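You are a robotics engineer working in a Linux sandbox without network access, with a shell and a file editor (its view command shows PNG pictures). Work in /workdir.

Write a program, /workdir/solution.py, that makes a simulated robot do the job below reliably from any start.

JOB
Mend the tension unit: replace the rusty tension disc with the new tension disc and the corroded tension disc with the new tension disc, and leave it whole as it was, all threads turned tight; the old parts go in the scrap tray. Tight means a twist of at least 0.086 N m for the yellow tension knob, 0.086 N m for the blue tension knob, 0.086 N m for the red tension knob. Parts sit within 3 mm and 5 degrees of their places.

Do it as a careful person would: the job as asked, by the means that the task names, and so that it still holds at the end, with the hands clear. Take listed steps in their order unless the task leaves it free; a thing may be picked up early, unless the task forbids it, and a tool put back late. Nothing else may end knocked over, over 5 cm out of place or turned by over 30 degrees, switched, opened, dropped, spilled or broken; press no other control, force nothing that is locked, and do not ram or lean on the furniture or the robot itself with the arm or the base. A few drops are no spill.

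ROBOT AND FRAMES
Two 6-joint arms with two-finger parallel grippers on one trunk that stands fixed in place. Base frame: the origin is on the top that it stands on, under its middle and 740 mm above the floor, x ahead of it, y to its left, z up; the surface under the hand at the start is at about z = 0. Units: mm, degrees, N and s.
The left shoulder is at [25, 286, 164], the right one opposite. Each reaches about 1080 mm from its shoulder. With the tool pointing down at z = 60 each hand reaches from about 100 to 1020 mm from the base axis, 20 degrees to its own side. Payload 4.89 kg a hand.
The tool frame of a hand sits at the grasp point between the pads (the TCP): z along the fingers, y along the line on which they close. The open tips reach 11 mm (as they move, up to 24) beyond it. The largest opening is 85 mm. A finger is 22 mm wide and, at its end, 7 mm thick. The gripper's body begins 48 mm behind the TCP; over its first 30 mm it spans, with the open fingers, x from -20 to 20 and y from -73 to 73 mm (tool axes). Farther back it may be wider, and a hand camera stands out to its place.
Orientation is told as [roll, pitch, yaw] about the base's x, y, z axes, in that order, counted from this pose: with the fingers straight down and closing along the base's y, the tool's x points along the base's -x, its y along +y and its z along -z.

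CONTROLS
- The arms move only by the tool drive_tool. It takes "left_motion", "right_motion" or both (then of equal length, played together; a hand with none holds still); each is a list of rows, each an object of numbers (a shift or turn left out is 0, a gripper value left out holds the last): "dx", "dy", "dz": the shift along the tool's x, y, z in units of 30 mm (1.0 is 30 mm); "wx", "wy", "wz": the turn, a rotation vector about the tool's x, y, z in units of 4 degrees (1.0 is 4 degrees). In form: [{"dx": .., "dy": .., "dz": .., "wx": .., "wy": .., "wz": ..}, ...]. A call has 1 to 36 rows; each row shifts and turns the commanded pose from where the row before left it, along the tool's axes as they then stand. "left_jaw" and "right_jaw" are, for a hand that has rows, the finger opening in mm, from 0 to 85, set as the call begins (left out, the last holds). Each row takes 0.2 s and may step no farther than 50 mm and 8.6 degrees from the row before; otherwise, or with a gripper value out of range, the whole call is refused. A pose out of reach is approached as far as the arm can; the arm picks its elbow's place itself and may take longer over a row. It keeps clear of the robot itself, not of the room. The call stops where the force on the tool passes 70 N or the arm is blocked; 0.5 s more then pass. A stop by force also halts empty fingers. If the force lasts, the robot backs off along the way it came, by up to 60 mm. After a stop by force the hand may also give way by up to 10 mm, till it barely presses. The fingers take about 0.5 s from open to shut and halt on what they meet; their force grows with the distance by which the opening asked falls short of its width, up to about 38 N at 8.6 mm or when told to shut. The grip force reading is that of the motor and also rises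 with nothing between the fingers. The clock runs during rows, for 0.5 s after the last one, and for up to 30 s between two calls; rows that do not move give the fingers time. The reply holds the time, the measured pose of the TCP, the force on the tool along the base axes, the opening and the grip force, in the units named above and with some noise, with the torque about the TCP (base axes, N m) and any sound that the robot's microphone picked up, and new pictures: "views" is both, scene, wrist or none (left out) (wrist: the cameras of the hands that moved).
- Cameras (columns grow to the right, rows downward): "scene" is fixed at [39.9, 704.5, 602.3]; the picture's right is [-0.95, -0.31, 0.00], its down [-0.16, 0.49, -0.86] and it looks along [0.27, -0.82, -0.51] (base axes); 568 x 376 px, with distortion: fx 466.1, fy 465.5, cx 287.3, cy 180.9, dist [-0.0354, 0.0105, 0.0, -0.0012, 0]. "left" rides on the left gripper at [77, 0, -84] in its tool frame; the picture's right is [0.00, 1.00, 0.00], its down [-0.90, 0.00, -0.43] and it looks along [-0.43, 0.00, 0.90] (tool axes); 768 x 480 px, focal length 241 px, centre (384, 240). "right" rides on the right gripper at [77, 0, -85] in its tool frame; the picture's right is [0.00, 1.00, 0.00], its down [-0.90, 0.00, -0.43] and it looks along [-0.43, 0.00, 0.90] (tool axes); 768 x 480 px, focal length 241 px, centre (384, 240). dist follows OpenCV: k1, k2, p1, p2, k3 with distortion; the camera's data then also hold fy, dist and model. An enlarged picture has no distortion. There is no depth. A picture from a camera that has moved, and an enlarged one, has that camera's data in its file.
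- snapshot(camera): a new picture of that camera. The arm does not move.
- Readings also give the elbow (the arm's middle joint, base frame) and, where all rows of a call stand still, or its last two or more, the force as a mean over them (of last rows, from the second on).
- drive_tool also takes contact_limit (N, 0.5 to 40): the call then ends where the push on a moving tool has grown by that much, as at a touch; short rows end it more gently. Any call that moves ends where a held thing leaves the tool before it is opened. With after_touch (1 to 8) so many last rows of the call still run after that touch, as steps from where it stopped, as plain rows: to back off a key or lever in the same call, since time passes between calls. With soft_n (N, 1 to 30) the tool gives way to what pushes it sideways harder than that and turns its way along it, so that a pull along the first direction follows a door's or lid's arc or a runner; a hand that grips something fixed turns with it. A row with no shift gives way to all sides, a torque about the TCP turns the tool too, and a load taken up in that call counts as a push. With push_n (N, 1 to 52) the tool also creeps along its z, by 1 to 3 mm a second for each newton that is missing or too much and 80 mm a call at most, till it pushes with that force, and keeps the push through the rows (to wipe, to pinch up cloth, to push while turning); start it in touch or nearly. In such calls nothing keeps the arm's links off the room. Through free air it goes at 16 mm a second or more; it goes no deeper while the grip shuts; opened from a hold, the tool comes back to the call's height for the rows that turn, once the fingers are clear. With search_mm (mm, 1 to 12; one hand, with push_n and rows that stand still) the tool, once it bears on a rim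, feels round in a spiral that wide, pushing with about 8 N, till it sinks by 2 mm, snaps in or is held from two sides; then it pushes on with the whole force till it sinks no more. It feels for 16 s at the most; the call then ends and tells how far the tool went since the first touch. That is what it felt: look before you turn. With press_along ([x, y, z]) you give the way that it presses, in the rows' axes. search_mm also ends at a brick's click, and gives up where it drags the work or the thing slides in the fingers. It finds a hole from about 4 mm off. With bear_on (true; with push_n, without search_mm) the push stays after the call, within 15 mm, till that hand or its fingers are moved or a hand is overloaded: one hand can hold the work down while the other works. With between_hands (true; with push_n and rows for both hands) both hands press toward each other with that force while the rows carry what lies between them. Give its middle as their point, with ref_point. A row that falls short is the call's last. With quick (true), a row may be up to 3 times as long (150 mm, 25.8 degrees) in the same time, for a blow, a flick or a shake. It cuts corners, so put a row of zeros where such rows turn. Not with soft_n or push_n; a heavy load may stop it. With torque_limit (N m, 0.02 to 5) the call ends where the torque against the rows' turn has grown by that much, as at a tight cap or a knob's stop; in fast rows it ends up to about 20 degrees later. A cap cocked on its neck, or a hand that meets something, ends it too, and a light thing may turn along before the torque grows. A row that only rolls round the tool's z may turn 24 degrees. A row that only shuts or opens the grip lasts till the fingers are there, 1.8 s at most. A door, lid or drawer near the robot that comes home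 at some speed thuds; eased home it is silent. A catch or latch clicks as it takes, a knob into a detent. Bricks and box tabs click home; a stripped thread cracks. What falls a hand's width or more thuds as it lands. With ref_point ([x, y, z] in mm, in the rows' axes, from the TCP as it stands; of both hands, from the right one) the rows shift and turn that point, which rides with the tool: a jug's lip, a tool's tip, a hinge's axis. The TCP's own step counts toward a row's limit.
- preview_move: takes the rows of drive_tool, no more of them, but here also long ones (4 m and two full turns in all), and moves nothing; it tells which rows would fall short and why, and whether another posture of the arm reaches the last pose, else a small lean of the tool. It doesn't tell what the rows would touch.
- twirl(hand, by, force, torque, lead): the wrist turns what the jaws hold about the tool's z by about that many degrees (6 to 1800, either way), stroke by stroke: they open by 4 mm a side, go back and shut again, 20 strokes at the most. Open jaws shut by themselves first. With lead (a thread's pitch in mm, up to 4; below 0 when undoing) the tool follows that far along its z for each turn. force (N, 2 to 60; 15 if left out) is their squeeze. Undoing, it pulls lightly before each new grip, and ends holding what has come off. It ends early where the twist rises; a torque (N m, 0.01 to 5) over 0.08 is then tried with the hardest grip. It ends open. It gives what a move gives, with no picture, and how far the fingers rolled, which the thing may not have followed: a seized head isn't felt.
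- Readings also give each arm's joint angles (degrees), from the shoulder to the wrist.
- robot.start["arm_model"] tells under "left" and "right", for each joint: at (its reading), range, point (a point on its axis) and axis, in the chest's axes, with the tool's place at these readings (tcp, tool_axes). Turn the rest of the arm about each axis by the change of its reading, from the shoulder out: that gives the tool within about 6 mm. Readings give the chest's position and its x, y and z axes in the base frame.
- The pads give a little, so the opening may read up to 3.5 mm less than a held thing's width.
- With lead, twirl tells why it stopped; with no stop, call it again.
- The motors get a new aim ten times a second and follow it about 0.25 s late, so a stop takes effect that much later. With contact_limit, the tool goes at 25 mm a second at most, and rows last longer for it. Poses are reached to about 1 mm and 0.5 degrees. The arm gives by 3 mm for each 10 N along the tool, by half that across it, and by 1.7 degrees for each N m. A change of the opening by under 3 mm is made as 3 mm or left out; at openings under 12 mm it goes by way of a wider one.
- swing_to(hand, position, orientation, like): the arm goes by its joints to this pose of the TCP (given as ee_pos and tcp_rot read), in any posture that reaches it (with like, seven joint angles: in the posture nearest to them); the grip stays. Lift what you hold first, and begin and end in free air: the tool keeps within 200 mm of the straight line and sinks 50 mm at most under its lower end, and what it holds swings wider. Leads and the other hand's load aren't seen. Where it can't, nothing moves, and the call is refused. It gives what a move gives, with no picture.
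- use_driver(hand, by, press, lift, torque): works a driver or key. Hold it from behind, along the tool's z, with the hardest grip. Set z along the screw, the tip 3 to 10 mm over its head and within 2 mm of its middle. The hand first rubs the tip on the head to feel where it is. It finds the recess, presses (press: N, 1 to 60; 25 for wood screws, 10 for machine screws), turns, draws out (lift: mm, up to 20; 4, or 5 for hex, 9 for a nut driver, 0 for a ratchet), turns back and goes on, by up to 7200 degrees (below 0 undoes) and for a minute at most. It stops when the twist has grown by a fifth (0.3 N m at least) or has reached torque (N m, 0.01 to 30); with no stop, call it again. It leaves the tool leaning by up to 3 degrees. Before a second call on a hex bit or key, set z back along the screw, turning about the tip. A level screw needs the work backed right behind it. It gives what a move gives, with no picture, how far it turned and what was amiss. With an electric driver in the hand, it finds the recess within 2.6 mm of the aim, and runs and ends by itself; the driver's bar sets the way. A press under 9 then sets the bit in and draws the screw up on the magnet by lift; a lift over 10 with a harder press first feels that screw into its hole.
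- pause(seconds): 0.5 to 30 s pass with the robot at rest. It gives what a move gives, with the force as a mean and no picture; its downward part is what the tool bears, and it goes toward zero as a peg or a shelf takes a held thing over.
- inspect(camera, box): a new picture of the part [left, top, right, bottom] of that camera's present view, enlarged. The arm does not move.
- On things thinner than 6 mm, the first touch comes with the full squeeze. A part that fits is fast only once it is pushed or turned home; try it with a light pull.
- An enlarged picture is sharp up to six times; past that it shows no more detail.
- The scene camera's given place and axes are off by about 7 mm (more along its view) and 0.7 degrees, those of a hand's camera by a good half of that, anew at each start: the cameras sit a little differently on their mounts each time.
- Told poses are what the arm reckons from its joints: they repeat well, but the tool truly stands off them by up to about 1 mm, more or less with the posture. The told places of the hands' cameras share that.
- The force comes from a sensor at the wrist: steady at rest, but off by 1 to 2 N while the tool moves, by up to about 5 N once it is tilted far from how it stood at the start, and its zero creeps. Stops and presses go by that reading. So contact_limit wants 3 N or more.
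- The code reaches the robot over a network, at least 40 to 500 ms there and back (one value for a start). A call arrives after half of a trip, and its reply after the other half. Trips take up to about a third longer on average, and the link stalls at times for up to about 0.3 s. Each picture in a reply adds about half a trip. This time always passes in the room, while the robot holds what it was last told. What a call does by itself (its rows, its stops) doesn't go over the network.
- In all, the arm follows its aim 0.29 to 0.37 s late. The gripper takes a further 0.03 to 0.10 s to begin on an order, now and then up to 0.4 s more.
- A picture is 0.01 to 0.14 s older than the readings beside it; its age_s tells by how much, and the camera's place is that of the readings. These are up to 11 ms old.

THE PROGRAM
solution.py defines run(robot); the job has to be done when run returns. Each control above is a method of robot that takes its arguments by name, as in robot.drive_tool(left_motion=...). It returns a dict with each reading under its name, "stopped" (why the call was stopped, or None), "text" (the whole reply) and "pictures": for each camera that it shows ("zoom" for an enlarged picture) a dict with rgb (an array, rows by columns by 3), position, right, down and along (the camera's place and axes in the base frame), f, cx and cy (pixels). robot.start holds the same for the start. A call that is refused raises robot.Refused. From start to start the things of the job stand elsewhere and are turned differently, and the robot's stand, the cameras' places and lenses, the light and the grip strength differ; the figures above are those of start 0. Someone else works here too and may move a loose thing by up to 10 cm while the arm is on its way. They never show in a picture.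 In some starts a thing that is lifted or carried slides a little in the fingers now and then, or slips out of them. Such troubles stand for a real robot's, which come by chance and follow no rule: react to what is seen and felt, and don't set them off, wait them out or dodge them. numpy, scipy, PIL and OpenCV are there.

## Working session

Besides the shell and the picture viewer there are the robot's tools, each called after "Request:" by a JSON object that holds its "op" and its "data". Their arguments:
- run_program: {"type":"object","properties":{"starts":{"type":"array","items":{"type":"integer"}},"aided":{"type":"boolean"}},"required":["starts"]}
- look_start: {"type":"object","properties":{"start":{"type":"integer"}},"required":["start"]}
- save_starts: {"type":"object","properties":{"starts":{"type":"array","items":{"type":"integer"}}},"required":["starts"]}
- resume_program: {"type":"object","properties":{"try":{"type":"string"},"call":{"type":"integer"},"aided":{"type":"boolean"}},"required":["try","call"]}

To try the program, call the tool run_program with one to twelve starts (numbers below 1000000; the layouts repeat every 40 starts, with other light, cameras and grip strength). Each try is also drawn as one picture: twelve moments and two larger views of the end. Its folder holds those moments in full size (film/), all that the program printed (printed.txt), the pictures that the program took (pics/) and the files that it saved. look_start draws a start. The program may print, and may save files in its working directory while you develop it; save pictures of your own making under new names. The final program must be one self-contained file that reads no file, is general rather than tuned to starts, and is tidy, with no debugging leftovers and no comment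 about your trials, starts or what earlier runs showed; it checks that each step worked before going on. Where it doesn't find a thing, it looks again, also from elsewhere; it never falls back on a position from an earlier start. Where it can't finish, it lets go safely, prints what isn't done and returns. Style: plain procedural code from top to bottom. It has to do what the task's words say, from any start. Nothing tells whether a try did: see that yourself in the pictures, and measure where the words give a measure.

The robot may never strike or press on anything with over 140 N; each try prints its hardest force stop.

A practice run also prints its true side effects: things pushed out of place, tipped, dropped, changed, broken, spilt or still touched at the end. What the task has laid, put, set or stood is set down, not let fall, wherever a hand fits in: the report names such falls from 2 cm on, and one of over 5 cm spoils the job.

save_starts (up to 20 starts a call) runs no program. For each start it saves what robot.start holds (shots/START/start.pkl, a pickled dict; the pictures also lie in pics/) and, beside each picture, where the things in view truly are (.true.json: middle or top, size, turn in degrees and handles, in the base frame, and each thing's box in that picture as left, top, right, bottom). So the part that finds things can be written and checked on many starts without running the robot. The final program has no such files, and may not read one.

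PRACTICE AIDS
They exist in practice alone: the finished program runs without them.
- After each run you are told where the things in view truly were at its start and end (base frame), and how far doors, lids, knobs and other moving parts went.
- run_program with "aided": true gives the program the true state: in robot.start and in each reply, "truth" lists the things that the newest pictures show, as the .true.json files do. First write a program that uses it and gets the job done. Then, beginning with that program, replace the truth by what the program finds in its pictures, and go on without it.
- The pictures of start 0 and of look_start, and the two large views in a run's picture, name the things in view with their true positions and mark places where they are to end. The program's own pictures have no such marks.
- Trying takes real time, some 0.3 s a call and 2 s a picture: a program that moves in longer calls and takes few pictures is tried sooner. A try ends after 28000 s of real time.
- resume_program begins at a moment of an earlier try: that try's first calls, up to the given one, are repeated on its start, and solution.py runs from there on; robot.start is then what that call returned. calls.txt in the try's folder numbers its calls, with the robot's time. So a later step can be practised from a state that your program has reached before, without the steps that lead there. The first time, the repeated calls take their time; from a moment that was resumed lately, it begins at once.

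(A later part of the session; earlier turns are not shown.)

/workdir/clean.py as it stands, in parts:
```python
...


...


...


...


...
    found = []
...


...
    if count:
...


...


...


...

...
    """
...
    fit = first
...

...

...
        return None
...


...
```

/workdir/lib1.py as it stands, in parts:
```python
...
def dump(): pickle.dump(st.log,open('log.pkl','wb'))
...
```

```bash
cd /workdir; cat > p1_head.py <<'E'
"""Mend the tension unit: swap the rusty and the corroded disc for new ones.

The right hand does the work and finds everything with its own camera. For each
old disc it takes off the parts above it and stands them on the mat, lays the old
disc in the scrap tray, fits a new one, rebuilds the stack and tightens the knob.
Lengths are in mm, angles in degrees. A part's place is the middle of its top face.
"""
from types import SimpleNamespace

import cv2
import numpy as np
from scipy import ndimage
from scipy.optimize import least_squares
from scipy.spatial.transform import Rotation

# Parts. rims: the circles seen from above, as (radius, depth under the top face).
# tips: how far under the top face the fingertips reach when they grip.
KINDS = {
    "knob": SimpleNamespace(width=25.0, height=16.0, tips=13.0, rims=[(3.35, 0), (11.5, 0)]),
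    "spring": SimpleNamespace(width=17.0, height=18.0, tips=14.0, rims=[(3.72, 0), (7.0, 0)]),
    "disc": SimpleNamespace(width=30.0, height=4.0, tips=4.0, rims=[(4.08, 0), (14.95, 1.45)]),
}
# The stack on a post, from the top: kind, and depth of its top under that of the tight knob.
STACK = [("knob", 0.0), ("spring", 16.0), ("disc", 34.0), ("disc", 38.0)]
POST_DEPTH, PLATE_DEPTH, MAT_DEPTH = 5.0, 52.0, 86.0   # under the top of a tight knob
POST_SPACING = 65.0
PEG_HEIGHT = 12.0
TRAY_SIZE, TRAY_RIM, TRAY_FLOOR = (150.0, 110.0), 22.0, 4.0
PITCH, THREAD_LENGTH = 1.0, 6.4
TIGHT, TIGHTEN_TO = 0.086, 0.15                        # N m
# Colours, as hue range in degrees and least saturation.
COLOURS = {"red": (-15, 12, 0.5), "rusty": (12, 36, 0.55), "yellow": (38, 70, 0.5),
           "green": (105, 185, 0.2), "corroded": (105, 185, 0.3), "blue": (200, 250, 0.45)}
KNOBS = ("yellow", "blue", "red")
OLD_DISCS = ("rusty", "corroded")

UP = np.array([0.0, 0.0, 1.0])
DOWN_POSE = np.diag([-1.0, 1.0, -1.0])
ANGLES = np.linspace(0, 2 * np.pi, 96, endpoint=False)
LANE = 75.0        # parts are carried along the unit this far from its posts

S = SimpleNamespace()   # the robot, its last reading, and what has been found so far


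class Trouble(Exception):
    """A step did not work and cannot be put right."""


class Slipped(Exception):
    """The part has left the fingers."""


E
cat > p2_move.py <<'E'
# ---------------------------------------------------------------- moving

def turn(vector):
    return Rotation.from_rotvec(vector, degrees=True).as_matrix()


def turn_between(a, b):
    """Rotation vector from orientation a to b, in a's axes."""
    return Rotation.from_matrix(a.T @ b).as_rotvec(degrees=True)


def upright(yaw=0.0):
    """Fingers straight down, closing along the row of posts, plus a yaw."""
    return turn(UP * (S.yaw + yaw)) @ DOWN_POSE


def pose(hand="right"):
    axes = Rotation.from_euler("xyz", S.reading[hand + "_tcp_rot"], degrees=True).as_matrix()
    return np.array(S.reading[hand + "_ee_pos"], float), axes @ DOWN_POSE


def gap():
    return S.reading["right_finger_gap"]


def finger_reach(opening):
    """How far the fingertips stand beyond the TCP."""
    return np.interp(opening, [0, 18, 24, 30, 40, 60, 85], [23.8, 24, 23.9, 23.4, 22.4, 18.6, 10.6])


def row(shift=(0, 0, 0), spin=(0, 0, 0)):
    values = np.r_[np.divide(shift, 30), np.divide(spin, 4)]
    return dict(zip(("dx", "dy", "dz", "wx", "wy", "wz"), map(float, values)))


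def drive(rows, hand="right", **options):
    """Plays the rows; returns why they were stopped, or None."""
    for first in range(0, len(rows), 36):
        S.reading = S.robot.drive_tool(**{hand + "_motion": rows[first:first + 36]}, **options)
        if S.reading["stopped"]:
            S.aim[hand] = pose(hand)
            break
    if hand == "right" and S.held and gap() < S.held.grip - 2.5:
        raise Slipped
    return S.reading["stopped"]


def glide(place, axes=None, step=30.0, hand="right", **options):
    """A straight move; the wrist rolls whichever way its joint allows."""
    start, start_axes = S.aim[hand]
    place, axes = np.array(place, float), start_axes if axes is None else axes
    change = start_axes.T @ axes
    roll = np.degrees(np.arctan2(change[1, 0] - change[0, 1], change[0, 0] + change[1, 1]))
    lean = turn_between(np.eye(3), change @ turn(-roll * UP))
    if hand == "right" and abs(roll) > 10 and abs(S.reading["right_joint angles"][6] + roll) > 170:
        roll -= np.copysign(360, roll)
    count = int(max(1, np.ceil(np.linalg.norm(place - start) / step),
                    np.ceil((abs(roll) + np.linalg.norm(lean)) / 8)))
    way = [start_axes @ turn(lean * k / count) @ turn(roll * UP * k / count) for k in range(count + 1)]
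    rows = [row(a.T @ (place - start) / count, turn_between(a, b)) for a, b in zip(way, way[1:])]
    S.aim[hand] = place, axes
    return drive(rows, hand, **options)


def move(place, axes=None, step=30.0, hand="right", **options):
    """A move through free air, which has to arrive."""
    stopped = glide(place, axes, step, hand, **options)
    if stopped or np.linalg.norm(pose(hand)[0] - place) > 8:
        S.aim[hand] = pose(hand)
        raise Trouble(f"the {hand} hand did not reach {np.round(place)} ({stopped or 'out of reach'})")


def at_height(z, place=None):
    place = S.aim["right"][0] if place is None else place
    return np.array([place[0], place[1], z])


def feel_down(z, step=1.0, limit=4.0):
    """Lowers the hand toward height z; tells whether it met something."""
    return bool(glide(at_height(z), step=step, contact_limit=limit))


def settle(tolerance=0.3):
    """Nudges the arm till it reads what it was told: its joints stick a little."""
    place, axes = S.aim["right"]
    for attempt in range(8):
        now, now_axes = pose()
        miss, twist = place - now, turn_between(now_axes, axes)
        if np.abs(miss).max() < tolerance + 0.03 * attempt and np.abs(twist).max() < 0.5:
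            return
        if drive([row(0.6 * axes.T @ miss, 0.6 * twist * (np.abs(twist) > 0.3))], contact_limit=8):
            return


def set_jaws(opening):
    drive([row()] * 3, right_jaw=float(np.clip(opening, 0, 85)))


def let_go():
    width, S.held = gap(), None
    set_jaws(width + 10)


def rise():
    """Straight up, to where the fingers and what they hold clear the knobs."""
    if S.aim["right"][0][2] < S.high - 1:
        move(at_height(S.high), step=12)


def go_over(place, z, axes=None, opening=None):
    """Takes the empty hand over the unit and then down to height z at this place."""
    rise()
    jaws = {} if opening is None else {"right_jaw": float(min(opening, 85))}
    move(at_height(max(z, S.high), place), upright() if axes is None else axes, step=40, **jaws)
    if z < S.high:
        move(at_height(z, place), step=20)


def unit_frame(place):
    """Across and along the row of posts, from the middle of the unit."""
    return ((np.asarray(place) - S.middle) @ turn(UP * S.yaw))[..., :2]


def from_unit(across, along, z):
    return at_height(z, S.middle + turn(UP * S.yaw) @ [across, along, 0])


def over_unit(place, margin=0.0):
    return np.all(np.abs(unit_frame(place)) < np.add([45, 112], margin), axis=-1)


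def carry(goal):
    """Carries the held part to above the goal, low over the mat wherever the unit allows."""
    here = S.aim["right"][0]
    lane = [from_unit(LANE, unit_frame(p)[1], 0) for p in (here, goal) if unit_frame(p)[0] < LANE]
    stops = [here, *lane, goal] if np.linalg.norm((goal - here)[:2]) > 40 else [here, goal]
    for a, b in zip(stops, stops[1:]):
        z = S.high if over_unit(np.linspace(a, b, 30), 25).any() else S.low
        if abs(S.aim["right"][0][2] - z) > 1:
            move(at_height(z), step=12)
        move(at_height(z, b), upright(), step=18)


E
cat > p3_see.py <<'E'
# ---------------------------------------------------------------- seeing

def corrected(picture, mount):
    """The picture with its camera's place and axes put right by the mount's error."""
    told = np.column_stack([picture["right"], picture["down"], picture["along"]])
    told = Rotation.from_matrix(told).as_matrix()
    return dict(picture, place=picture["position"] + told @ mount[:3], axes=told @ turn(mount[3:]))


def project(view, points):
    d = (np.asarray(points, float) - view["place"]) @ view["axes"]
    return d[..., :2] / np.maximum(d[..., 2:], 1) * view["f"] + [view["cx"] - 0.5, view["cy"] - 0.5]


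def on_plane(view, pixels, z):
    d = (np.asarray(pixels, float) - [view["cx"] - 0.5, view["cy"] - 0.5]) / view["f"]
    ray = np.concatenate([d, np.ones_like(d[..., :1])], -1) @ view["axes"].T
    return view["place"] + ray * (z - view["place"][2]) / ray[..., 2:]


def in_view(view, point, margin=0):
    pixel = project(view, point)
    return np.all((pixel > margin) & (pixel < np.subtract(view["rgb"].shape[1::-1], margin)), axis=-1)


def sample(image, pixels):
    pixels = pixels.astype(np.float32)
    return cv2.remap(image, pixels[..., 0], pixels[..., 1], cv2.INTER_LINEAR, borderMode=cv2.BORDER_REPLICATE)


def camera_from_tool(place, axes):
    """Where the camera is when the tool has this pose."""
    return dict(place=place + axes @ S.camera[0], axes=axes @ S.camera[1])


def snapshot():
    return corrected(S.robot.snapshot(camera="right")["pictures"]["right"], S.mount)


def close_up(point, half_width=64):
    """An enlarged picture around a point; half_width is in pixels of the whole picture."""
    wide = S.robot.start["pictures"]["right"]
    half = np.array([half_width, half_width * 0.625])
    middle = project(dict(wide, **camera_from_tool(*pose())), point)
    middle = np.clip(middle, half, wide["rgb"].shape[1::-1] - half)
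    box = [int(x) for x in np.r_[middle - half, middle + half]]
    return corrected(S.robot.inspect(camera="right", box=box)["pictures"]["zoom"], S.mount)


def is_colour(rgb, name):
    low, high, saturation = COLOURS[name]
    hsv = cv2.cvtColor(rgb.astype(np.float32) / 255, cv2.COLOR_RGB2HSV)
    return ((hsv[..., 0] - low) % 360 < high - low) & (hsv[..., 1] > saturation) & (hsv[..., 2] > 0.08)


def blobs(view, mask, z, least=15):
    """Each patch of the mask laid on height z: its middle, long and short side, and direction."""
    found = []
    for outline in cv2.findContours(mask.astype(np.uint8), cv2.RETR_EXTERNAL, cv2.CHAIN_APPROX_NONE)[0]:
        if cv2.contourArea(outline) >= least:
            middle, sides, angle = cv2.minAreaRect(np.float32(on_plane(view, outline[:, 0], z)[:, :2]))
            found.append(SimpleNamespace(place=np.array([*middle, z]), long=max(sides), short=min(sides),
                                         angle=angle if sides[0] > sides[1] else angle + 90))
    return found


def mat_region(view):
    """The green mat with all that stands on it."""
    green = ndimage.binary_opening(is_colour(view["rgb"], "green"), iterations=2)
    labels, count = ndimage.label(green)
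    region = np.zeros(green.shape, np.uint8)
    if count:
        sizes = np.bincount(labels.ravel())[1:]
        pixels = np.argwhere(np.isin(labels, 1 + np.flatnonzero(sizes > 0.1 * sizes.max())))
        cv2.fillConvexPoly(region, cv2.convexHull(np.int32(pixels[:, ::-1])), 1)
    return region > 0


def circle(top, radius, depth=0.0, lean=(0, 0)):
    points = np.stack([radius * np.cos(ANGLES), radius * np.sin(ANGLES), np.full_like(ANGLES, -depth)], -1)
    return top + points @ turn([*lean, 0]).T


def colour_share(view, points, name):
    return is_colour(sample(view["rgb"], project(view, points)[None]), name).mean()


def plane_grid(middle, half, scale):
    steps = np.arange(-int(half * scale), int(half * scale) + 1) / scale
    return middle + np.stack([*np.meshgrid(steps, steps), np.zeros((len(steps),) * 2)], -1)


def match_rims(view, tones, top, rims, reach, scale=5):
    """The level place within reach of top whose edges best run along the rims, and its score."""
    grid = plane_grid(top, reach + max(sum(rim) for rim in rims) + 2, scale)
    flat = cv2.GaussianBlur(sample(tones, project(view, grid)), (0, 0), 0.8)
    edge = ((cv2.Sobel(flat, -1, 1, 0) / 8 + 1j * cv2.Sobel(flat, -1, 0, 1) / 8) ** 2).sum(-1)
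    strength = np.sqrt(np.abs(edge))
    edge /= strength * (strength + 0.012) + 1e-9
    size = len(grid) - 2 * int(reach * scale)
    pattern = np.zeros((size, size), complex)
    for radius, depth in rims:
        seen = on_plane(view, project(view, circle(top, radius, depth)), top[2]) - top
        cells = np.clip(np.round(seen * scale).astype(int) + size // 2, 0, size - 1)
        np.add.at(pattern, (cells[:, 1], cells[:, 0]), np.exp(2j * ANGLES) / len(ANGLES) / len(rims))
    score = sum(cv2.matchTemplate(np.float32(part(edge)), np.float32(part(pattern)), cv2.TM_CCORR)
                for part in (np.real, np.imag))
    i, j = np.unravel_index(score.argmax(), score.shape)
    return score[i, j], top + np.array([j - len(score) // 2, i - len(score) // 2, 0]) / scale


def rim_edges(view, tones, top, lean, rim, band):
    """The sharpest edge within a band around each point of a rim, and a weight for it."""
    offsets = np.linspace(-band, band, 25)
    pixels = project(view, np.stack([circle(top, rim[0] + x, rim[1], lean) for x in offsets], 1))
    slope = np.linalg.norm(np.gradient(sample(tones, pixels), offsets, axis=1), axis=-1)
    slope = ndimage.gaussian_filter1d(slope, 1.0, axis=1, mode="nearest")
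    i, k = np.arange(len(ANGLES)), slope[:, 1:-1].argmax(1) + 1
    before, peak, after = slope[i, k - 1], slope[i, k], slope[i, k + 1]
    clear = (peak > before) & (peak > after) & (peak > 0.05)
    shift = np.where(clear, (before - after) / (2 * (before - 2 * peak + after) - 1e-9), 0)
    edges = pixels[i, k] + (pixels[i, k + 1] - pixels[i, k - 1]) / 2 * shift[:, None]
    return edges, clear * np.minimum(peak / 0.2, 1)


def rim_misses(view, top, lean, rim, edges):
    axes = turn([*lean, 0])
    local = dict(view, place=axes.T @ (view["place"] - top), axes=axes.T @ view["axes"])
    return np.linalg.norm(on_plane(local, edges, -rim[1])[:, :2], axis=1) - rim[0]


def locate(view, kind, near, reach, heights=(0,), free=False):
    """Fits a part's rims to the picture. With free, its height and lean are fitted as well.

    Gives its top, its axis and the share of the rims that was seen, or None.
    """
    rims = KINDS[kind].rims
    tones = cv2.GaussianBlur(np.sqrt(view["rgb"].astype(np.float32) / 255), (0, 0), 0.9)
    start = max((match_rims(view, tones, near + UP * dz, rims, reach) for dz in heights), key=lambda m: m[0])
    first = np.r_[start[1], 0, 0]
    stiffness = np.array([0, 0, 0.01, 0.005, 0.005] if free else [0, 0, 50, 50, 50])
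    fit = first
    for band in (1.0, 0.7, 0.45, 0.35) if free else (0.6, 0.45, 0.35):
        found = [rim_edges(view, tones, fit[:3], fit[3:], rim, band) for rim in rims]
        weights = np.concatenate([weight for _, weight in found])

        def misses(x):
            return np.concatenate([rim_misses(view, x[:3], x[3:], rim, edges)
                                   for rim, (edges, _) in zip(rims, found)])

        fit = least_squares(lambda x: np.r_[misses(x) * weights, (x - first) * stiffness], fit,
                            loss="cauchy", f_scale=0.06).x
    seen = np.mean((np.abs(misses(fit)) < 0.15) & (weights > 0))
    if start[0] < 0.35 or seen < 0.45:
        return None
    return SimpleNamespace(top=fit[:3], axis=turn([*fit[3:], 0]) @ UP, seen=seen, score=start[0])


E
cat > p4_find.py <<'E'
# ---------------------------------------------------------------- finding the job

def knobs_in(view, z):
    """Three round patches of the knobs' colours, evenly spaced in a row on the mat."""
    mat = mat_region(view)
    patches = [[b.place for b in blobs(view, is_colour(view["rgb"], name) & mat, z) if 17 < b.short and b.long < 48]
               for name in KNOBS]
    rows = [np.array([a, b, c]) for a in patches[0] for b in patches[1] for c in patches[2]]

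    def misfit(trio):
        spacing = np.linalg.norm(np.diff(trio, axis=0), axis=1)
        return np.abs(spacing - POST_SPACING).max() + np.linalg.norm(trio.mean(0) - trio[1])

    best = min(rows, key=misfit, default=None)
    return best if best is not None and misfit(best) < 12 else None


def find_unit():
    """Looks over the table till the knobs are seen."""
    z = MAT_DEPTH + 9
    for x, y in ((280, 0), (280, -180), (280, 180), (400, 0), (400, -180), (400, 180)):
        move([x, y, 340], DOWN_POSE, step=45)
        tops = knobs_in(snapshot(), z)
        if tops is not None:
            return tops
    raise Trouble("the tension unit was not found")


def note_unit(tops):
    S.tops = dict(zip(KNOBS, tops))
    S.middle = tops.mean(0)
    along = tops[0] - tops[2]
    S.yaw = np.degrees(np.arctan2(along[1], along[0])) % 180 - 90
    S.mat = S.middle[2] - MAT_DEPTH
    S.high, S.low = S.middle[2] + 40, S.mat + 58


def touch_knob(name):
    """Feels the height of a knob's top with the fingertips."""
    top = S.tops[name]
    go_over(top, top[2] + 36, opening=14)
    if not feel_down(top[2] + 12):
        raise Trouble(f"the {name} knob was not felt where it was seen")
    z = pose()[0][2] - finger_reach(gap())
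    rise()
    return z


def calibrate():
    """Finds the camera's mounting error and the knobs by looking at them from all round."""
    tops, sights, mounts = np.array(list(S.tops.values())), [], []
    for height, yaw in ((150, 0), (75, 0), (75, -85), (75, 90), (75, 175)):
        move(S.middle + UP * height, upright(yaw), step=40, right_jaw=85.0)
        drive([row()])
        view = close_up(S.middle, 170 if height < 100 else 100)
        place, axes = pose()
        told = corrected(view, np.zeros(6))
        mounts.append(np.r_[axes.T @ (told["place"] - place), turn_between(S.camera[1], axes.T @ told["axes"])])
        for index, top in enumerate(tops):
            knob = in_view(view, top, 40) and locate(view, "knob", top, 14, heights=(-10, -5, 0, 5, 10), free=True)
            if knob:
                sights.append((view, index, project(view, knob.top)))
    if len(sights) < 9 or len({index for _, index, _ in sights}) < 3:
        raise Trouble("the knobs were not seen well enough to calibrate the camera")

    def solve(z):
        def misses(x):
            seen = [on_plane(corrected(v, x[:6]), pixel, z)[:2] - x[6:].reshape(3, 2)[i] for v, i, pixel in sights]
            return np.concatenate(seen + [x[:3] * 0.01, x[3:6] * 0.1])

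        x = least_squares(misses, np.r_[np.zeros(6), tops[:, :2].ravel()], loss="soft_l1", f_scale=0.2).x
        note_unit(np.column_stack([x[6:].reshape(3, 2), np.full(3, z)]))
        return x[:6]

    solve(S.middle[2])
    S.mount = solve(touch_knob(KNOBS[1]))
    mean = np.mean(mounts, axis=0)
    told_axes = S.camera[1] @ turn(mean[3:])
    S.camera = mean[:3] + told_axes @ S.mount[:3], told_axes @ turn(S.mount[3:])


def look_at_post(name, free=False):
    """Looks closely at a post with its knob on; gives the picture and the knob."""
    top = S.tops[name]
    for back, reach in ((0, 5), (20, 12), (-15, 12)):
        go_over(top - turn(UP * S.yaw) @ [back, 0, 0], top[2] + 32, opening=50)
        view = close_up(top - UP * 15)
        knob = locate(view, "knob", top, reach, heights=(0, 2, 4, 6, 8) if free else (0,), free=free)
        if knob:
            return view, knob
    raise Trouble(f"the {name} knob was not found on its post")


def disc_state(view, top):
    """'rusty', 'corroded' or None, by the colour of the edge that faces the camera."""
    edge = circle(top, 14.6, 1.3)
    toward = (view["place"] - top)[:2]
    edge = edge[(edge - top)[:, :2] @ toward > 0.6 * 14.6 * np.linalg.norm(toward)]
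    shares = {name: colour_share(view, edge, name) for name in OLD_DISCS}
    worst = max(shares, key=shares.get)
    return worst if shares[worst] > 0.5 else None


def old_discs_on(name):
    """The old discs on a post, each with its level in the stack."""
    view, knob = look_at_post(name)
    S.tops[name] = knob.top
    states = {level: disc_state(view, knob.top - UP * depth)
              for level, (kind, depth) in enumerate(STACK) if kind == "disc"}
    return {state: (name, level) for level, state in states.items() if state}


def overviews():
    """Pictures of the whole board, from one place after another."""
    for across, along in ((40, 0), (60, -150), (60, 150), (120, 0)):
        go_over(from_unit(across, along, 0), S.mat + 270, opening=85)
        yield snapshot()


def find_new_disc():
    """A bright disc that waits on the board, on a peg or beside it."""
    known = [part.top for part in S.loose]
    for view in overviews():
        hsv = cv2.cvtColor(view["rgb"], cv2.COLOR_RGB2HSV)
        steel = (hsv[..., 1] < 70) & ~is_colour(view["rgb"], "green") & mat_region(view)
        patches = [b.place for b in blobs(view, steel, S.mat + PEG_HEIGHT + 4)
                   if 20 < b.short and b.long < 40 and not over_unit(b.place, 20)
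                   and all(np.linalg.norm((b.place - top)[:2]) > 22 for top in known)]
        for place in sorted(patches, key=lambda p: np.linalg.norm(p - S.middle)):
            close = close_up(place)
            disc = locate(close, "disc", place, 8, heights=(0, -PEG_HEIGHT))
            if disc:
                return disc.top
    raise Trouble("no new tension disc was found")


def tray_in(view):
    """The scrap tray, if the whole of it shows."""
    red = ndimage.binary_opening(is_colour(view["rgb"], "red"), iterations=2)
    for blob in blobs(view, red, S.mat + TRAY_RIM, 500):
        if abs(blob.long - TRAY_SIZE[0]) < 22 and abs(blob.short - TRAY_SIZE[1]) < 22:
            return blob
    return None


def free_spots(count):
    """Bare places on the mat beyond the unit, where parts can stand."""
    for view in overviews():
        grid = plane_grid(from_unit(115, 0, S.mat), 250, 0.5)
        green = is_colour(sample(view["rgb"], project(view, grid)), "green") & in_view(view, grid)
        room = ndimage.distance_transform_edt(ndimage.binary_closing(green, iterations=2)) * 2
        places, spots = grid[(room > 36) & (unit_frame(grid)[..., 0] > 108)], []
        while len(places) and len(spots) < count:
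            spots.append(places[np.linalg.norm(unit_frame(places) - [112, 0], axis=1).argmin()])
            places = places[np.linalg.norm(places - spots[-1], axis=1) > 58]
        if len(spots) == count:
            return spots
    raise Trouble("there is no room on the mat for the parts")


E
cat > p5_job.py <<'E'
# ---------------------------------------------------------------- handling parts

def new_part(name, kind, top, post=None):
    return SimpleNamespace(name=name, kind=kind, top=top, post=post, grip=0.0, offset=None, axis=None)


def grip_height(part):
    """The TCP's height for gripping a part where it stands."""
    shape = KINDS[part.kind]
    return max(part.top[2] - shape.tips, S.mat + 0.8) + finger_reach(shape.width)


def note_grip(part):
    part.grip, S.held = gap(), part
    place, axes = pose()
    part.offset, part.axis = axes.T @ (part.top - place), axes.T @ UP
    if part in S.loose:
        S.loose.remove(part)


def look_in_hand(part):
    """Measures how the held part sits between the fingers."""
    place, axes = S.aim["right"][0], upright()
    view = dict(close_up(pose()[0] + pose()[1] @ part.offset), **camera_from_tool(place, axes))
    seen = locate(view, part.kind, place + axes @ part.offset, 10, heights=np.arange(-9, 4.6, 1.5), free=True)
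    if seen:
        part.offset, part.axis = axes.T @ (seen.top - place), axes.T @ seen.axis
    return seen


def tool_for(part, top):
    """The tool pose that holds the part level with its top at this place."""
    lean = np.cross(upright() @ part.axis, UP)
    degrees = np.degrees(np.arcsin(min(1, np.linalg.norm(lean))))
    axes = turn(lean / np.linalg.norm(lean) * degrees) @ upright() if degrees > 1.5 else upright()
    return top - axes @ part.offset, axes


def held_top(part):
    place, axes = pose()
    return place + axes @ part.offset


def find_again(part):
    raise Trouble(f"the {part.name} was not found again")


def pick(part):
    """Looks at a part, grips it and checks the grip."""
    shape = KINDS[part.kind]
    for _ in range(5):
        z = grip_height(part)
        go_over(part.top, z + shape.tips + 14, opening=shape.width + 11)
        if not part.post:
            seen = locate(close_up(part.top), part.kind, part.top, 10)
            if not seen:
                find_again(part)
                continue
            part.top = seen.top
            move(at_height(S.aim["right"][0][2], part.top))
        settle(0.5)
        if feel_down(z, step=3, limit=8) and pose()[0][2] > z + 1.5:
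            continue
        settle(0.4)
        set_jaws(shape.width - 9)
        if abs(gap() - shape.width) < 2:
            note_grip(part)
            return
        set_jaws(shape.width + 11)
    raise Trouble(f"the {part.name} could not be gripped")


def set_down(part, spot):
    """Lowers the held part onto a level spot and lets go; False if something is in the way."""
    shape = KINDS[part.kind]
    look_in_hand(part)
    place, axes = tool_for(part, spot + UP * shape.height)
    move(at_height(S.aim["right"][0][2], place), axes)
    if feel_down(place[2] + 6, step=4, limit=6) or (feel_down(place[2] - 6) and pose()[0][2] > place[2] + 3.5):
        move(at_height(S.low), step=12)
        return False
    part.top, part.post = at_height(spot[2] + shape.height, held_top(part)), None
    let_go()
    S.loose.append(part)
    move(at_height(S.aim["right"][0][2] + shape.tips + 14), step=10)
    seen = locate(close_up(part.top), part.kind, part.top, 10)
    if not seen:
        raise Slipped
    part.top = seen.top
    return True


def park(part, spot):
    for _ in range(3):
        carry(spot)
        if set_down(part, spot):
            return
        spot = spot + turn(UP * S.yaw) @ [0, 30, 0]
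    raise Trouble(f"the {part.name} could not be set down")


def scrap(part):
    """Lays the held disc on a bare part of the tray's floor."""
    for _ in range(4):
        carry(S.tray.place + turn(UP * S.yaw) @ [20, 0, 0])
        view = snapshot()
        tray = tray_in(view)
        if not tray:
            move(at_height(S.mat + 200), step=15)
            tray = tray_in(snapshot())
            S.tray = tray or S.tray
            continue
        S.tray = tray
        floor, reach = at_height(S.mat + TRAY_FLOOR, tray.place), turn(UP * tray.angle) @ [30, 0, 0]
        spots = sorted([floor - reach, floor + reach], key=lambda p: unit_frame(p)[0])
        spot = next((p for p in spots if colour_share(view, circle(p, 10), "red") > 0.8), spots[1])
        carry(spot)
        if set_down(part, spot):
            return
    raise Trouble(f"the {part.name} could not be laid in the scrap tray")


def thread_on(part, post, seat):
    """Lowers the held part over a post till its top rests at height seat, and lets go."""
    shape, tip = KINDS[part.kind], S.tops[post] - UP * POST_DEPTH
    carry(tip)
    for _ in range(4):
        look_in_hand(part)
        move(*tool_for(part, tip + UP * (shape.height + 5)), step=10)
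        settle(0.25)
        home = S.aim["right"][0][2] - (tip[2] + shape.height + 5 - seat)
        if not feel_down(max(home - 3, S.aim["right"][0][2] - 10)):
            if not (feel_down(min(home + 3, S.aim["right"][0][2]), step=2.5) or feel_down(home - 3)):
                rise()
                continue
        if held_top(part)[2] > seat + 2:
            drive([row()] * 3, push_n=4, search_mm=4, press_along=(pose()[1].T @ -UP).tolist())
            S.aim["right"] = pose()
        if abs(held_top(part)[2] - seat) < 2:
            part.top, part.post = at_height(seat, tip), post
            let_go()
            return
        rise()
    raise Trouble(f"the {part.name} would not go onto the {post} post")


def transfer(part, deliver, *where):
    """Takes a part and delivers it; one that slips on the way is found and taken again."""
    for _ in range(5):
        try:
            if S.held is not part:
                pick(part)
            deliver(part, *where)
            return
        except Slipped:
            print(f"The {part.name} slipped; looking for it.")
            part.top, S.held = held_top(part), None
            find_again(part)
    raise Trouble(f"the {part.name} kept slipping")


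# ---------------------------------------------------------------- knobs

def straddle(post, z):
    """Centres the open fingers round a knob whose top is at height z, whatever the wrist's roll."""
    axes = S.aim["right"][1]
    level = turn(UP * np.degrees(np.arctan2(-axes[0, 1], axes[1, 1]))) @ DOWN_POSE
    shape = KINDS["knob"]
    if glide(at_height(z - shape.tips + finger_reach(shape.width), S.tops[post]), level, step=4, contact_limit=8):
        raise Trouble(f"the fingers met something at the {post} knob")
    settle(0.4)


def twirl(**options):
    S.reading = S.robot.twirl(hand="right", **options)
    S.aim["right"] = pose()
    return S.reading["stopped"], S.reading["fingers rolled"]


def unscrew(knob):
    """Turns a knob off its thread and keeps hold of it."""
    post, z = knob.post, knob.top[2]
    go_over(knob.top, S.high, opening=38)
    for _ in range(8):
        straddle(post, z)
        stopped, rolled = twirl(by=-720, force=25, lead=-PITCH)
        if stopped and abs(gap() - KINDS["knob"].width) < 2:
            shape = KINDS["knob"]
            knob.top = pose()[0] - UP * (finger_reach(shape.width) - shape.tips)
            note_grip(knob)
            return
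        z = min(z - rolled / 360 * PITCH, S.tops[post][2] + THREAD_LENGTH)
    raise Trouble(f"the {post} knob did not come off")


def twist_now():
    """The twist about the upright, as a mean of several readings."""
    twists = []
    for _ in range(3):
        S.reading = S.robot.pause(seconds=0.5)
        twists.append(S.reading["right_wrist_torque"][2])
    return np.mean(twists)


def tighten(post):
    """Turns a seated knob on in small steps till the wrist measures enough twist."""
    go_over(S.tops[post], S.high, upright(150), opening=38)
    straddle(post, S.tops[post][2])
    zero = twist_now()
    set_jaws(0)
    twist = 0.0
    for _ in range(80):
        place, axes = S.aim["right"]
        step = 2.0 if twist > 0.05 else 4.0
        move(place, axes @ turn(UP * step))
        twist = S.reading["right_wrist_torque"][2] - zero
        if twist > TIGHTEN_TO - 0.02:
            twist = twist_now() - zero
            if twist > TIGHTEN_TO - 0.01:
                break
    set_jaws(38)
    rise()
    if twist < TIGHT + 0.03:
        raise Trouble(f"the {post} knob did not get tight")
    print(f"The {post} knob is tight at {twist:.3f} N m.")


def screw_down(post):
    """Runs a knob that rests on its post down the thread, and checks that it is seated."""
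    seat = S.tops[post][2]
    z = seat + THREAD_LENGTH
    for _ in range(8):
        straddle(post, z)
        stopped, rolled = twirl(by=720, force=15, lead=PITCH, torque=0.06)
        z = max(z - rolled / 360 * PITCH, seat)
        if stopped:
            z = touch_knob(post)
            if z < seat + 0.8:
                return
            go_over(S.tops[post], S.high, opening=38)
    raise Trouble(f"the {post} knob did not screw down")


# ---------------------------------------------------------------- the job

def replace_disc(state, post, level):
    S.tops[post] = at_height(touch_knob(post), S.tops[post])
    spots = free_spots(level)
    S.tops[post] = look_at_post(post)[1].top
    names = [f"{post} knob", f"{post} post's spring", f"{post} post's upper disc"][:level] + [f"{state} disc"]
    *above, old = [new_part(name, kind, S.tops[post] - UP * depth, post) for name, (kind, depth) in zip(names, STACK)]
    seats = [part.top[2] for part in above]
    seats[0] += THREAD_LENGTH
    old_seat = old.top[2]

    unscrew(above[0])
    for part, spot in zip(above, spots):
        transfer(part, park, spot)
    S.tray = next(filter(None, map(tray_in, overviews())), None)
    if not S.tray:
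        raise Trouble("the scrap tray was not found")
    transfer(old, scrap)
    print(f"The {old.name} lies in the scrap tray.")

    transfer(new_part("new disc", "disc", find_new_disc()), thread_on, post, old_seat)
    for part, seat in zip(above[::-1], seats[::-1]):
        transfer(part, thread_on, post, seat)
    screw_down(post)
    tighten(post)
    if state in old_discs_on(post):
        raise Trouble(f"the {post} post still shows a {state} disc")


def mend(to_do):
    for hand in ("left", "right"):
        move(at_height(380, S.aim[hand][0]), hand=hand)
    move([350, 620, 380], hand="left", step=45)
    note_unit(find_unit())
    calibrate()
    old = {}
    for post in KNOBS:
        old.update(old_discs_on(post))
    for state in OLD_DISCS:
        if state not in old:
            raise Trouble(f"no {state} disc was found on the unit")
        replace_disc(state, *old[state])
        to_do.remove(f"replacing the {state} disc")
    for post in KNOBS:
        if post not in [name for name, _ in old.values()]:
            tighten(post)
    to_do.clear()


def withdraw():
    """Sets down whatever is still held and takes the hand clear."""
    S.aim["right"] = pose()
    if S.held:
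        feel_down(S.mat + 15, step=2)
        let_go()
    elif gap() < 35:
        set_jaws(gap() + 10)
    move(at_height(max(250, S.aim["right"][0][2])), step=15)


def run(robot):
    S.robot, S.reading = robot, robot.start
    S.aim = {hand: pose(hand) for hand in ("left", "right")}
    S.held, S.loose, S.mount = None, [], np.zeros(6)
    view, (place, axes) = corrected(robot.start["pictures"]["right"], S.mount), pose()
    S.camera = axes.T @ (view["place"] - place), axes.T @ view["axes"]
    to_do = [f"replacing the {state} disc" for state in OLD_DISCS] + ["checking that all knobs are tight"]
    try:
        mend(to_do)
        print("The tension unit is mended.")
    except (Trouble, Slipped, robot.Refused) as trouble:
        print(f"Stopped: {trouble}. Not done: {', '.join(to_do)}.")
    withdraw()
E
cat > dbg.py <<'E'


# ---- development shim
import functools as _ft, time as _time, pickle as _pk
_log=open('log.txt','w')
def _p(*a):
    print(*a,file=_log,flush=True)
def _f(x):
    if isinstance(x,np.ndarray): return str(np.round(x,2).tolist()) if x.size<10 else 'arr'
    if isinstance(x,SimpleNamespace): return '{'+', '.join(k+'='+_f(v) for k,v in vars(x).items() if k in('name','top','axis','seen','score','offset','place','long','short','angle','pose'))+'}'
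    if isinstance(x,dict): return 'view#%s'%x.get('n') if 'rgb' in x else str({k:_f(v) for k,v in x.items()})
    if isinstance(x,(list,tuple)): return '['+', '.join(_f(v) for v in x[:6])+']'
    if isinstance(x,(float,np.floating)): return '%.3f'%x
    return str(x)
_depth=[0]
def _wrap(name,enter):
    fn=globals()[name]
    @_ft.wraps(fn)
    def w(*a,**k):
        if enter: _p('  '*_depth[0]+'> %s(%s) t=%s'%(name,', '.join(_f(x) for x in a),S.reading['clock']))
        _depth[0]+=1
        try: r=fn(*a,**k)
        except Exception as e:
            _depth[0]-=1; _p('  '*_depth[0]+'! %s %r'%(name,e)); raise
        _depth[0]-=1
        if r is not None or not enter: _p('  '*_depth[0]+'%s(%s) = %s'%(name,'' if enter else ', '.join(_f(x) for x in a),_f(r)))
        return r
    globals()[name]=w
for _n in ('find_unit','calibrate','touch_knob','old_discs_on','find_new_disc','free_spots','pick','set_down','park','scrap','thread_on','unscrew','tighten','screw_down','find_again','withdraw','replace_disc','stand_up','take_lying','look_in_hand'):
    if _n in globals(): _wrap(_n,True)
for _n in ('locate','tray_in','disc_state','twirl','note_unit','twist_now','lying_pose'):
    if _n in globals(): _wrap(_n,False)
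class _Spy:
    def __init__(s,r): s.r=r; s.start=r.start; s.Refused=r.Refused; s.n=0; s.views={}
    def __getattr__(s,name):
        fn=getattr(s.r,name)
        def w(**k):
            r=fn(**k); s.n+=1
            for c,p in (r.get('pictures') or {}).items():
                p['n']=s.n
                cv2.imwrite('v%04d.jpg'%s.n,p['rgb'][...,::-1],[1,97])
                s.views[s.n]=dict({a:b for a,b in p.items() if a!='rgb'},mount=S.mount,camera=S.camera,pose=pose(),gap=gap(),truth=r.get('truth'))
            if name in('drive_tool','twirl') and (r['stopped'] or 'right_jaw' in k and not any(any(x.values()) for x in k['right_motion']) or max(map(abs,r['right_ft_force']))>8):
                _p('  '*_depth[0]+'. #%d t=%s'%(s.n,r['clock']),r['right_ee_pos'],r['right_tcp_rot'],'F',r['right_ft_force'],'gap',r['right_finger_gap'],(r['stopped'] or '')[:90].replace('the force on the tool changed by as much as was asked','CONTACT').split('CONTACT')[0][-70:])
            x=[l for l in r.get('text','').split('\n') if any(t in l.lower() for t in('sound','thud','crack','click','heard'))]
            if x: _p('  '*_depth[0]+'SOUND #%d'%s.n,x)
            return r
        return w
_run=run
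def run(robot):
    spy=_Spy(robot); t=_time.time()
    try: _run(spy)
    finally:
        _pk.dump(spy.views,open('views.pkl','wb')); _p('mount',S.mount.round(2),'real',round(_time.time()-t))
E
cat > build.sh <<'E'
#!/bin/bash
cd /workdir
cat p1_head.py p2_move.py p3_see.py p4_find.py $(ls p5_*.py) > clean.py
if [ "$1" = final ]; then cp clean.py solution.py; else cat clean.py dbg.py $1 > solution.py; fi
python3 -c "import ast;ast.parse(open('solution.py').read())" && wc -l clean.py
E
chmod +x build.sh; ./build.sh
```

```text
830 clean.py
```

Request:
{"op": "run_program", "data": {"starts": [5]}}

```text
start 5: the program ran to its end; ended at 1768 s after 629 calls; force stops 0; side effects: none; picture: runs/012_start5/film.png
truly, at the start (base frame, mm): tension disc middle [370.0, -210.0, 23.0], turned -90.0 degrees; tension disc middle [270.0, 25.0, 59.0], turned -90.0 degrees; tension spring middle [270.0, 25.0, 70.0], turned -90.0 degrees; tension disc middle [270.0, -40.0, 55.0], turned -90.0 degrees; tension disc middle [270.0, -40.0, 59.0], turned -90.0 degrees; tension spring middle [270.0, -40.0, 70.0], turned -90.0 degrees; tension disc middle [370.0, -280.0, 23.0], turned -90.0 degrees; tension disc middle [270.0, -105.0, 59.0], turned -90.0 degrees; tension spring middle [270.0, -105.0, 70.0], turned -90.0 degrees; yellow tension knob middle [270.0, 25.0, 87.0], turned -90.0 degrees; blue tension knob middle [270.0, -40.0, 87.0], turned -90.0 degrees; red tension knob middle [270.0, -105.0, 87.0], turned -90.0 degrees; rusty tension disc middle [270.0, 25.0, 55.0], turned -90.0 degrees; corroded tension disc middle [270.0, -105.0, 55.0], turned -90.0 degrees; tray top [290.0, 175.0, 13.0], turned 0.0 degrees; tension unit leaflet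 middle [584.0, -61.0, 133.0], turned -86.0 degrees
truly, at the end (base frame, mm): tension disc middle [270.0, 27.0, 55.0], turned -91.0 degrees; tension disc middle [271.0, 27.0, 59.0], turned -91.0 degrees; tension spring middle [271.0, 27.0, 70.0], turned -91.0 degrees; tension disc middle [270.0, -38.0, 59.0], turned -91.0 degrees; tension disc middle [269.0, -103.0, 55.0], turned -91.0 degrees; tension disc middle [269.0, -103.0, 59.0], turned -91.0 degrees; tension spring middle [268.0, -103.0, 70.0], turned -91.0 degrees; yellow tension knob middle [270.0, 27.0, 87.0], turned -115.0 degrees; blue tension knob middle [270.0, -38.0, 87.0], turned -113.0 degrees; red tension knob middle [269.0, -103.0, 87.0], turned -108.0 degrees; rusty tension disc middle [256.0, 176.0, 15.0], turned -90.0 degrees; corroded tension disc middle [317.0, 175.0, 15.0], turned -90.0 degrees; tray top [291.0, 176.0, 13.0], turned 0.0 degrees; tension bracket middle [270.0, -38.0, 50.0], turned -91.0 degrees; repair board middle [311.0, -39.0, 15.0], turned -90.0 degrees; scrap tray middle [291.0, 176.0, 20.0], turned 0.0 degrees
The rusty disc lies in the scrap tray.
The yellow knob is tight at 0.140 N m.
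The corroded disc lies in the scrap tray.
The red knob is tight at 0.147 N m.
The blue knob is tight at 0.143 N m.
The tension unit is mended.
```

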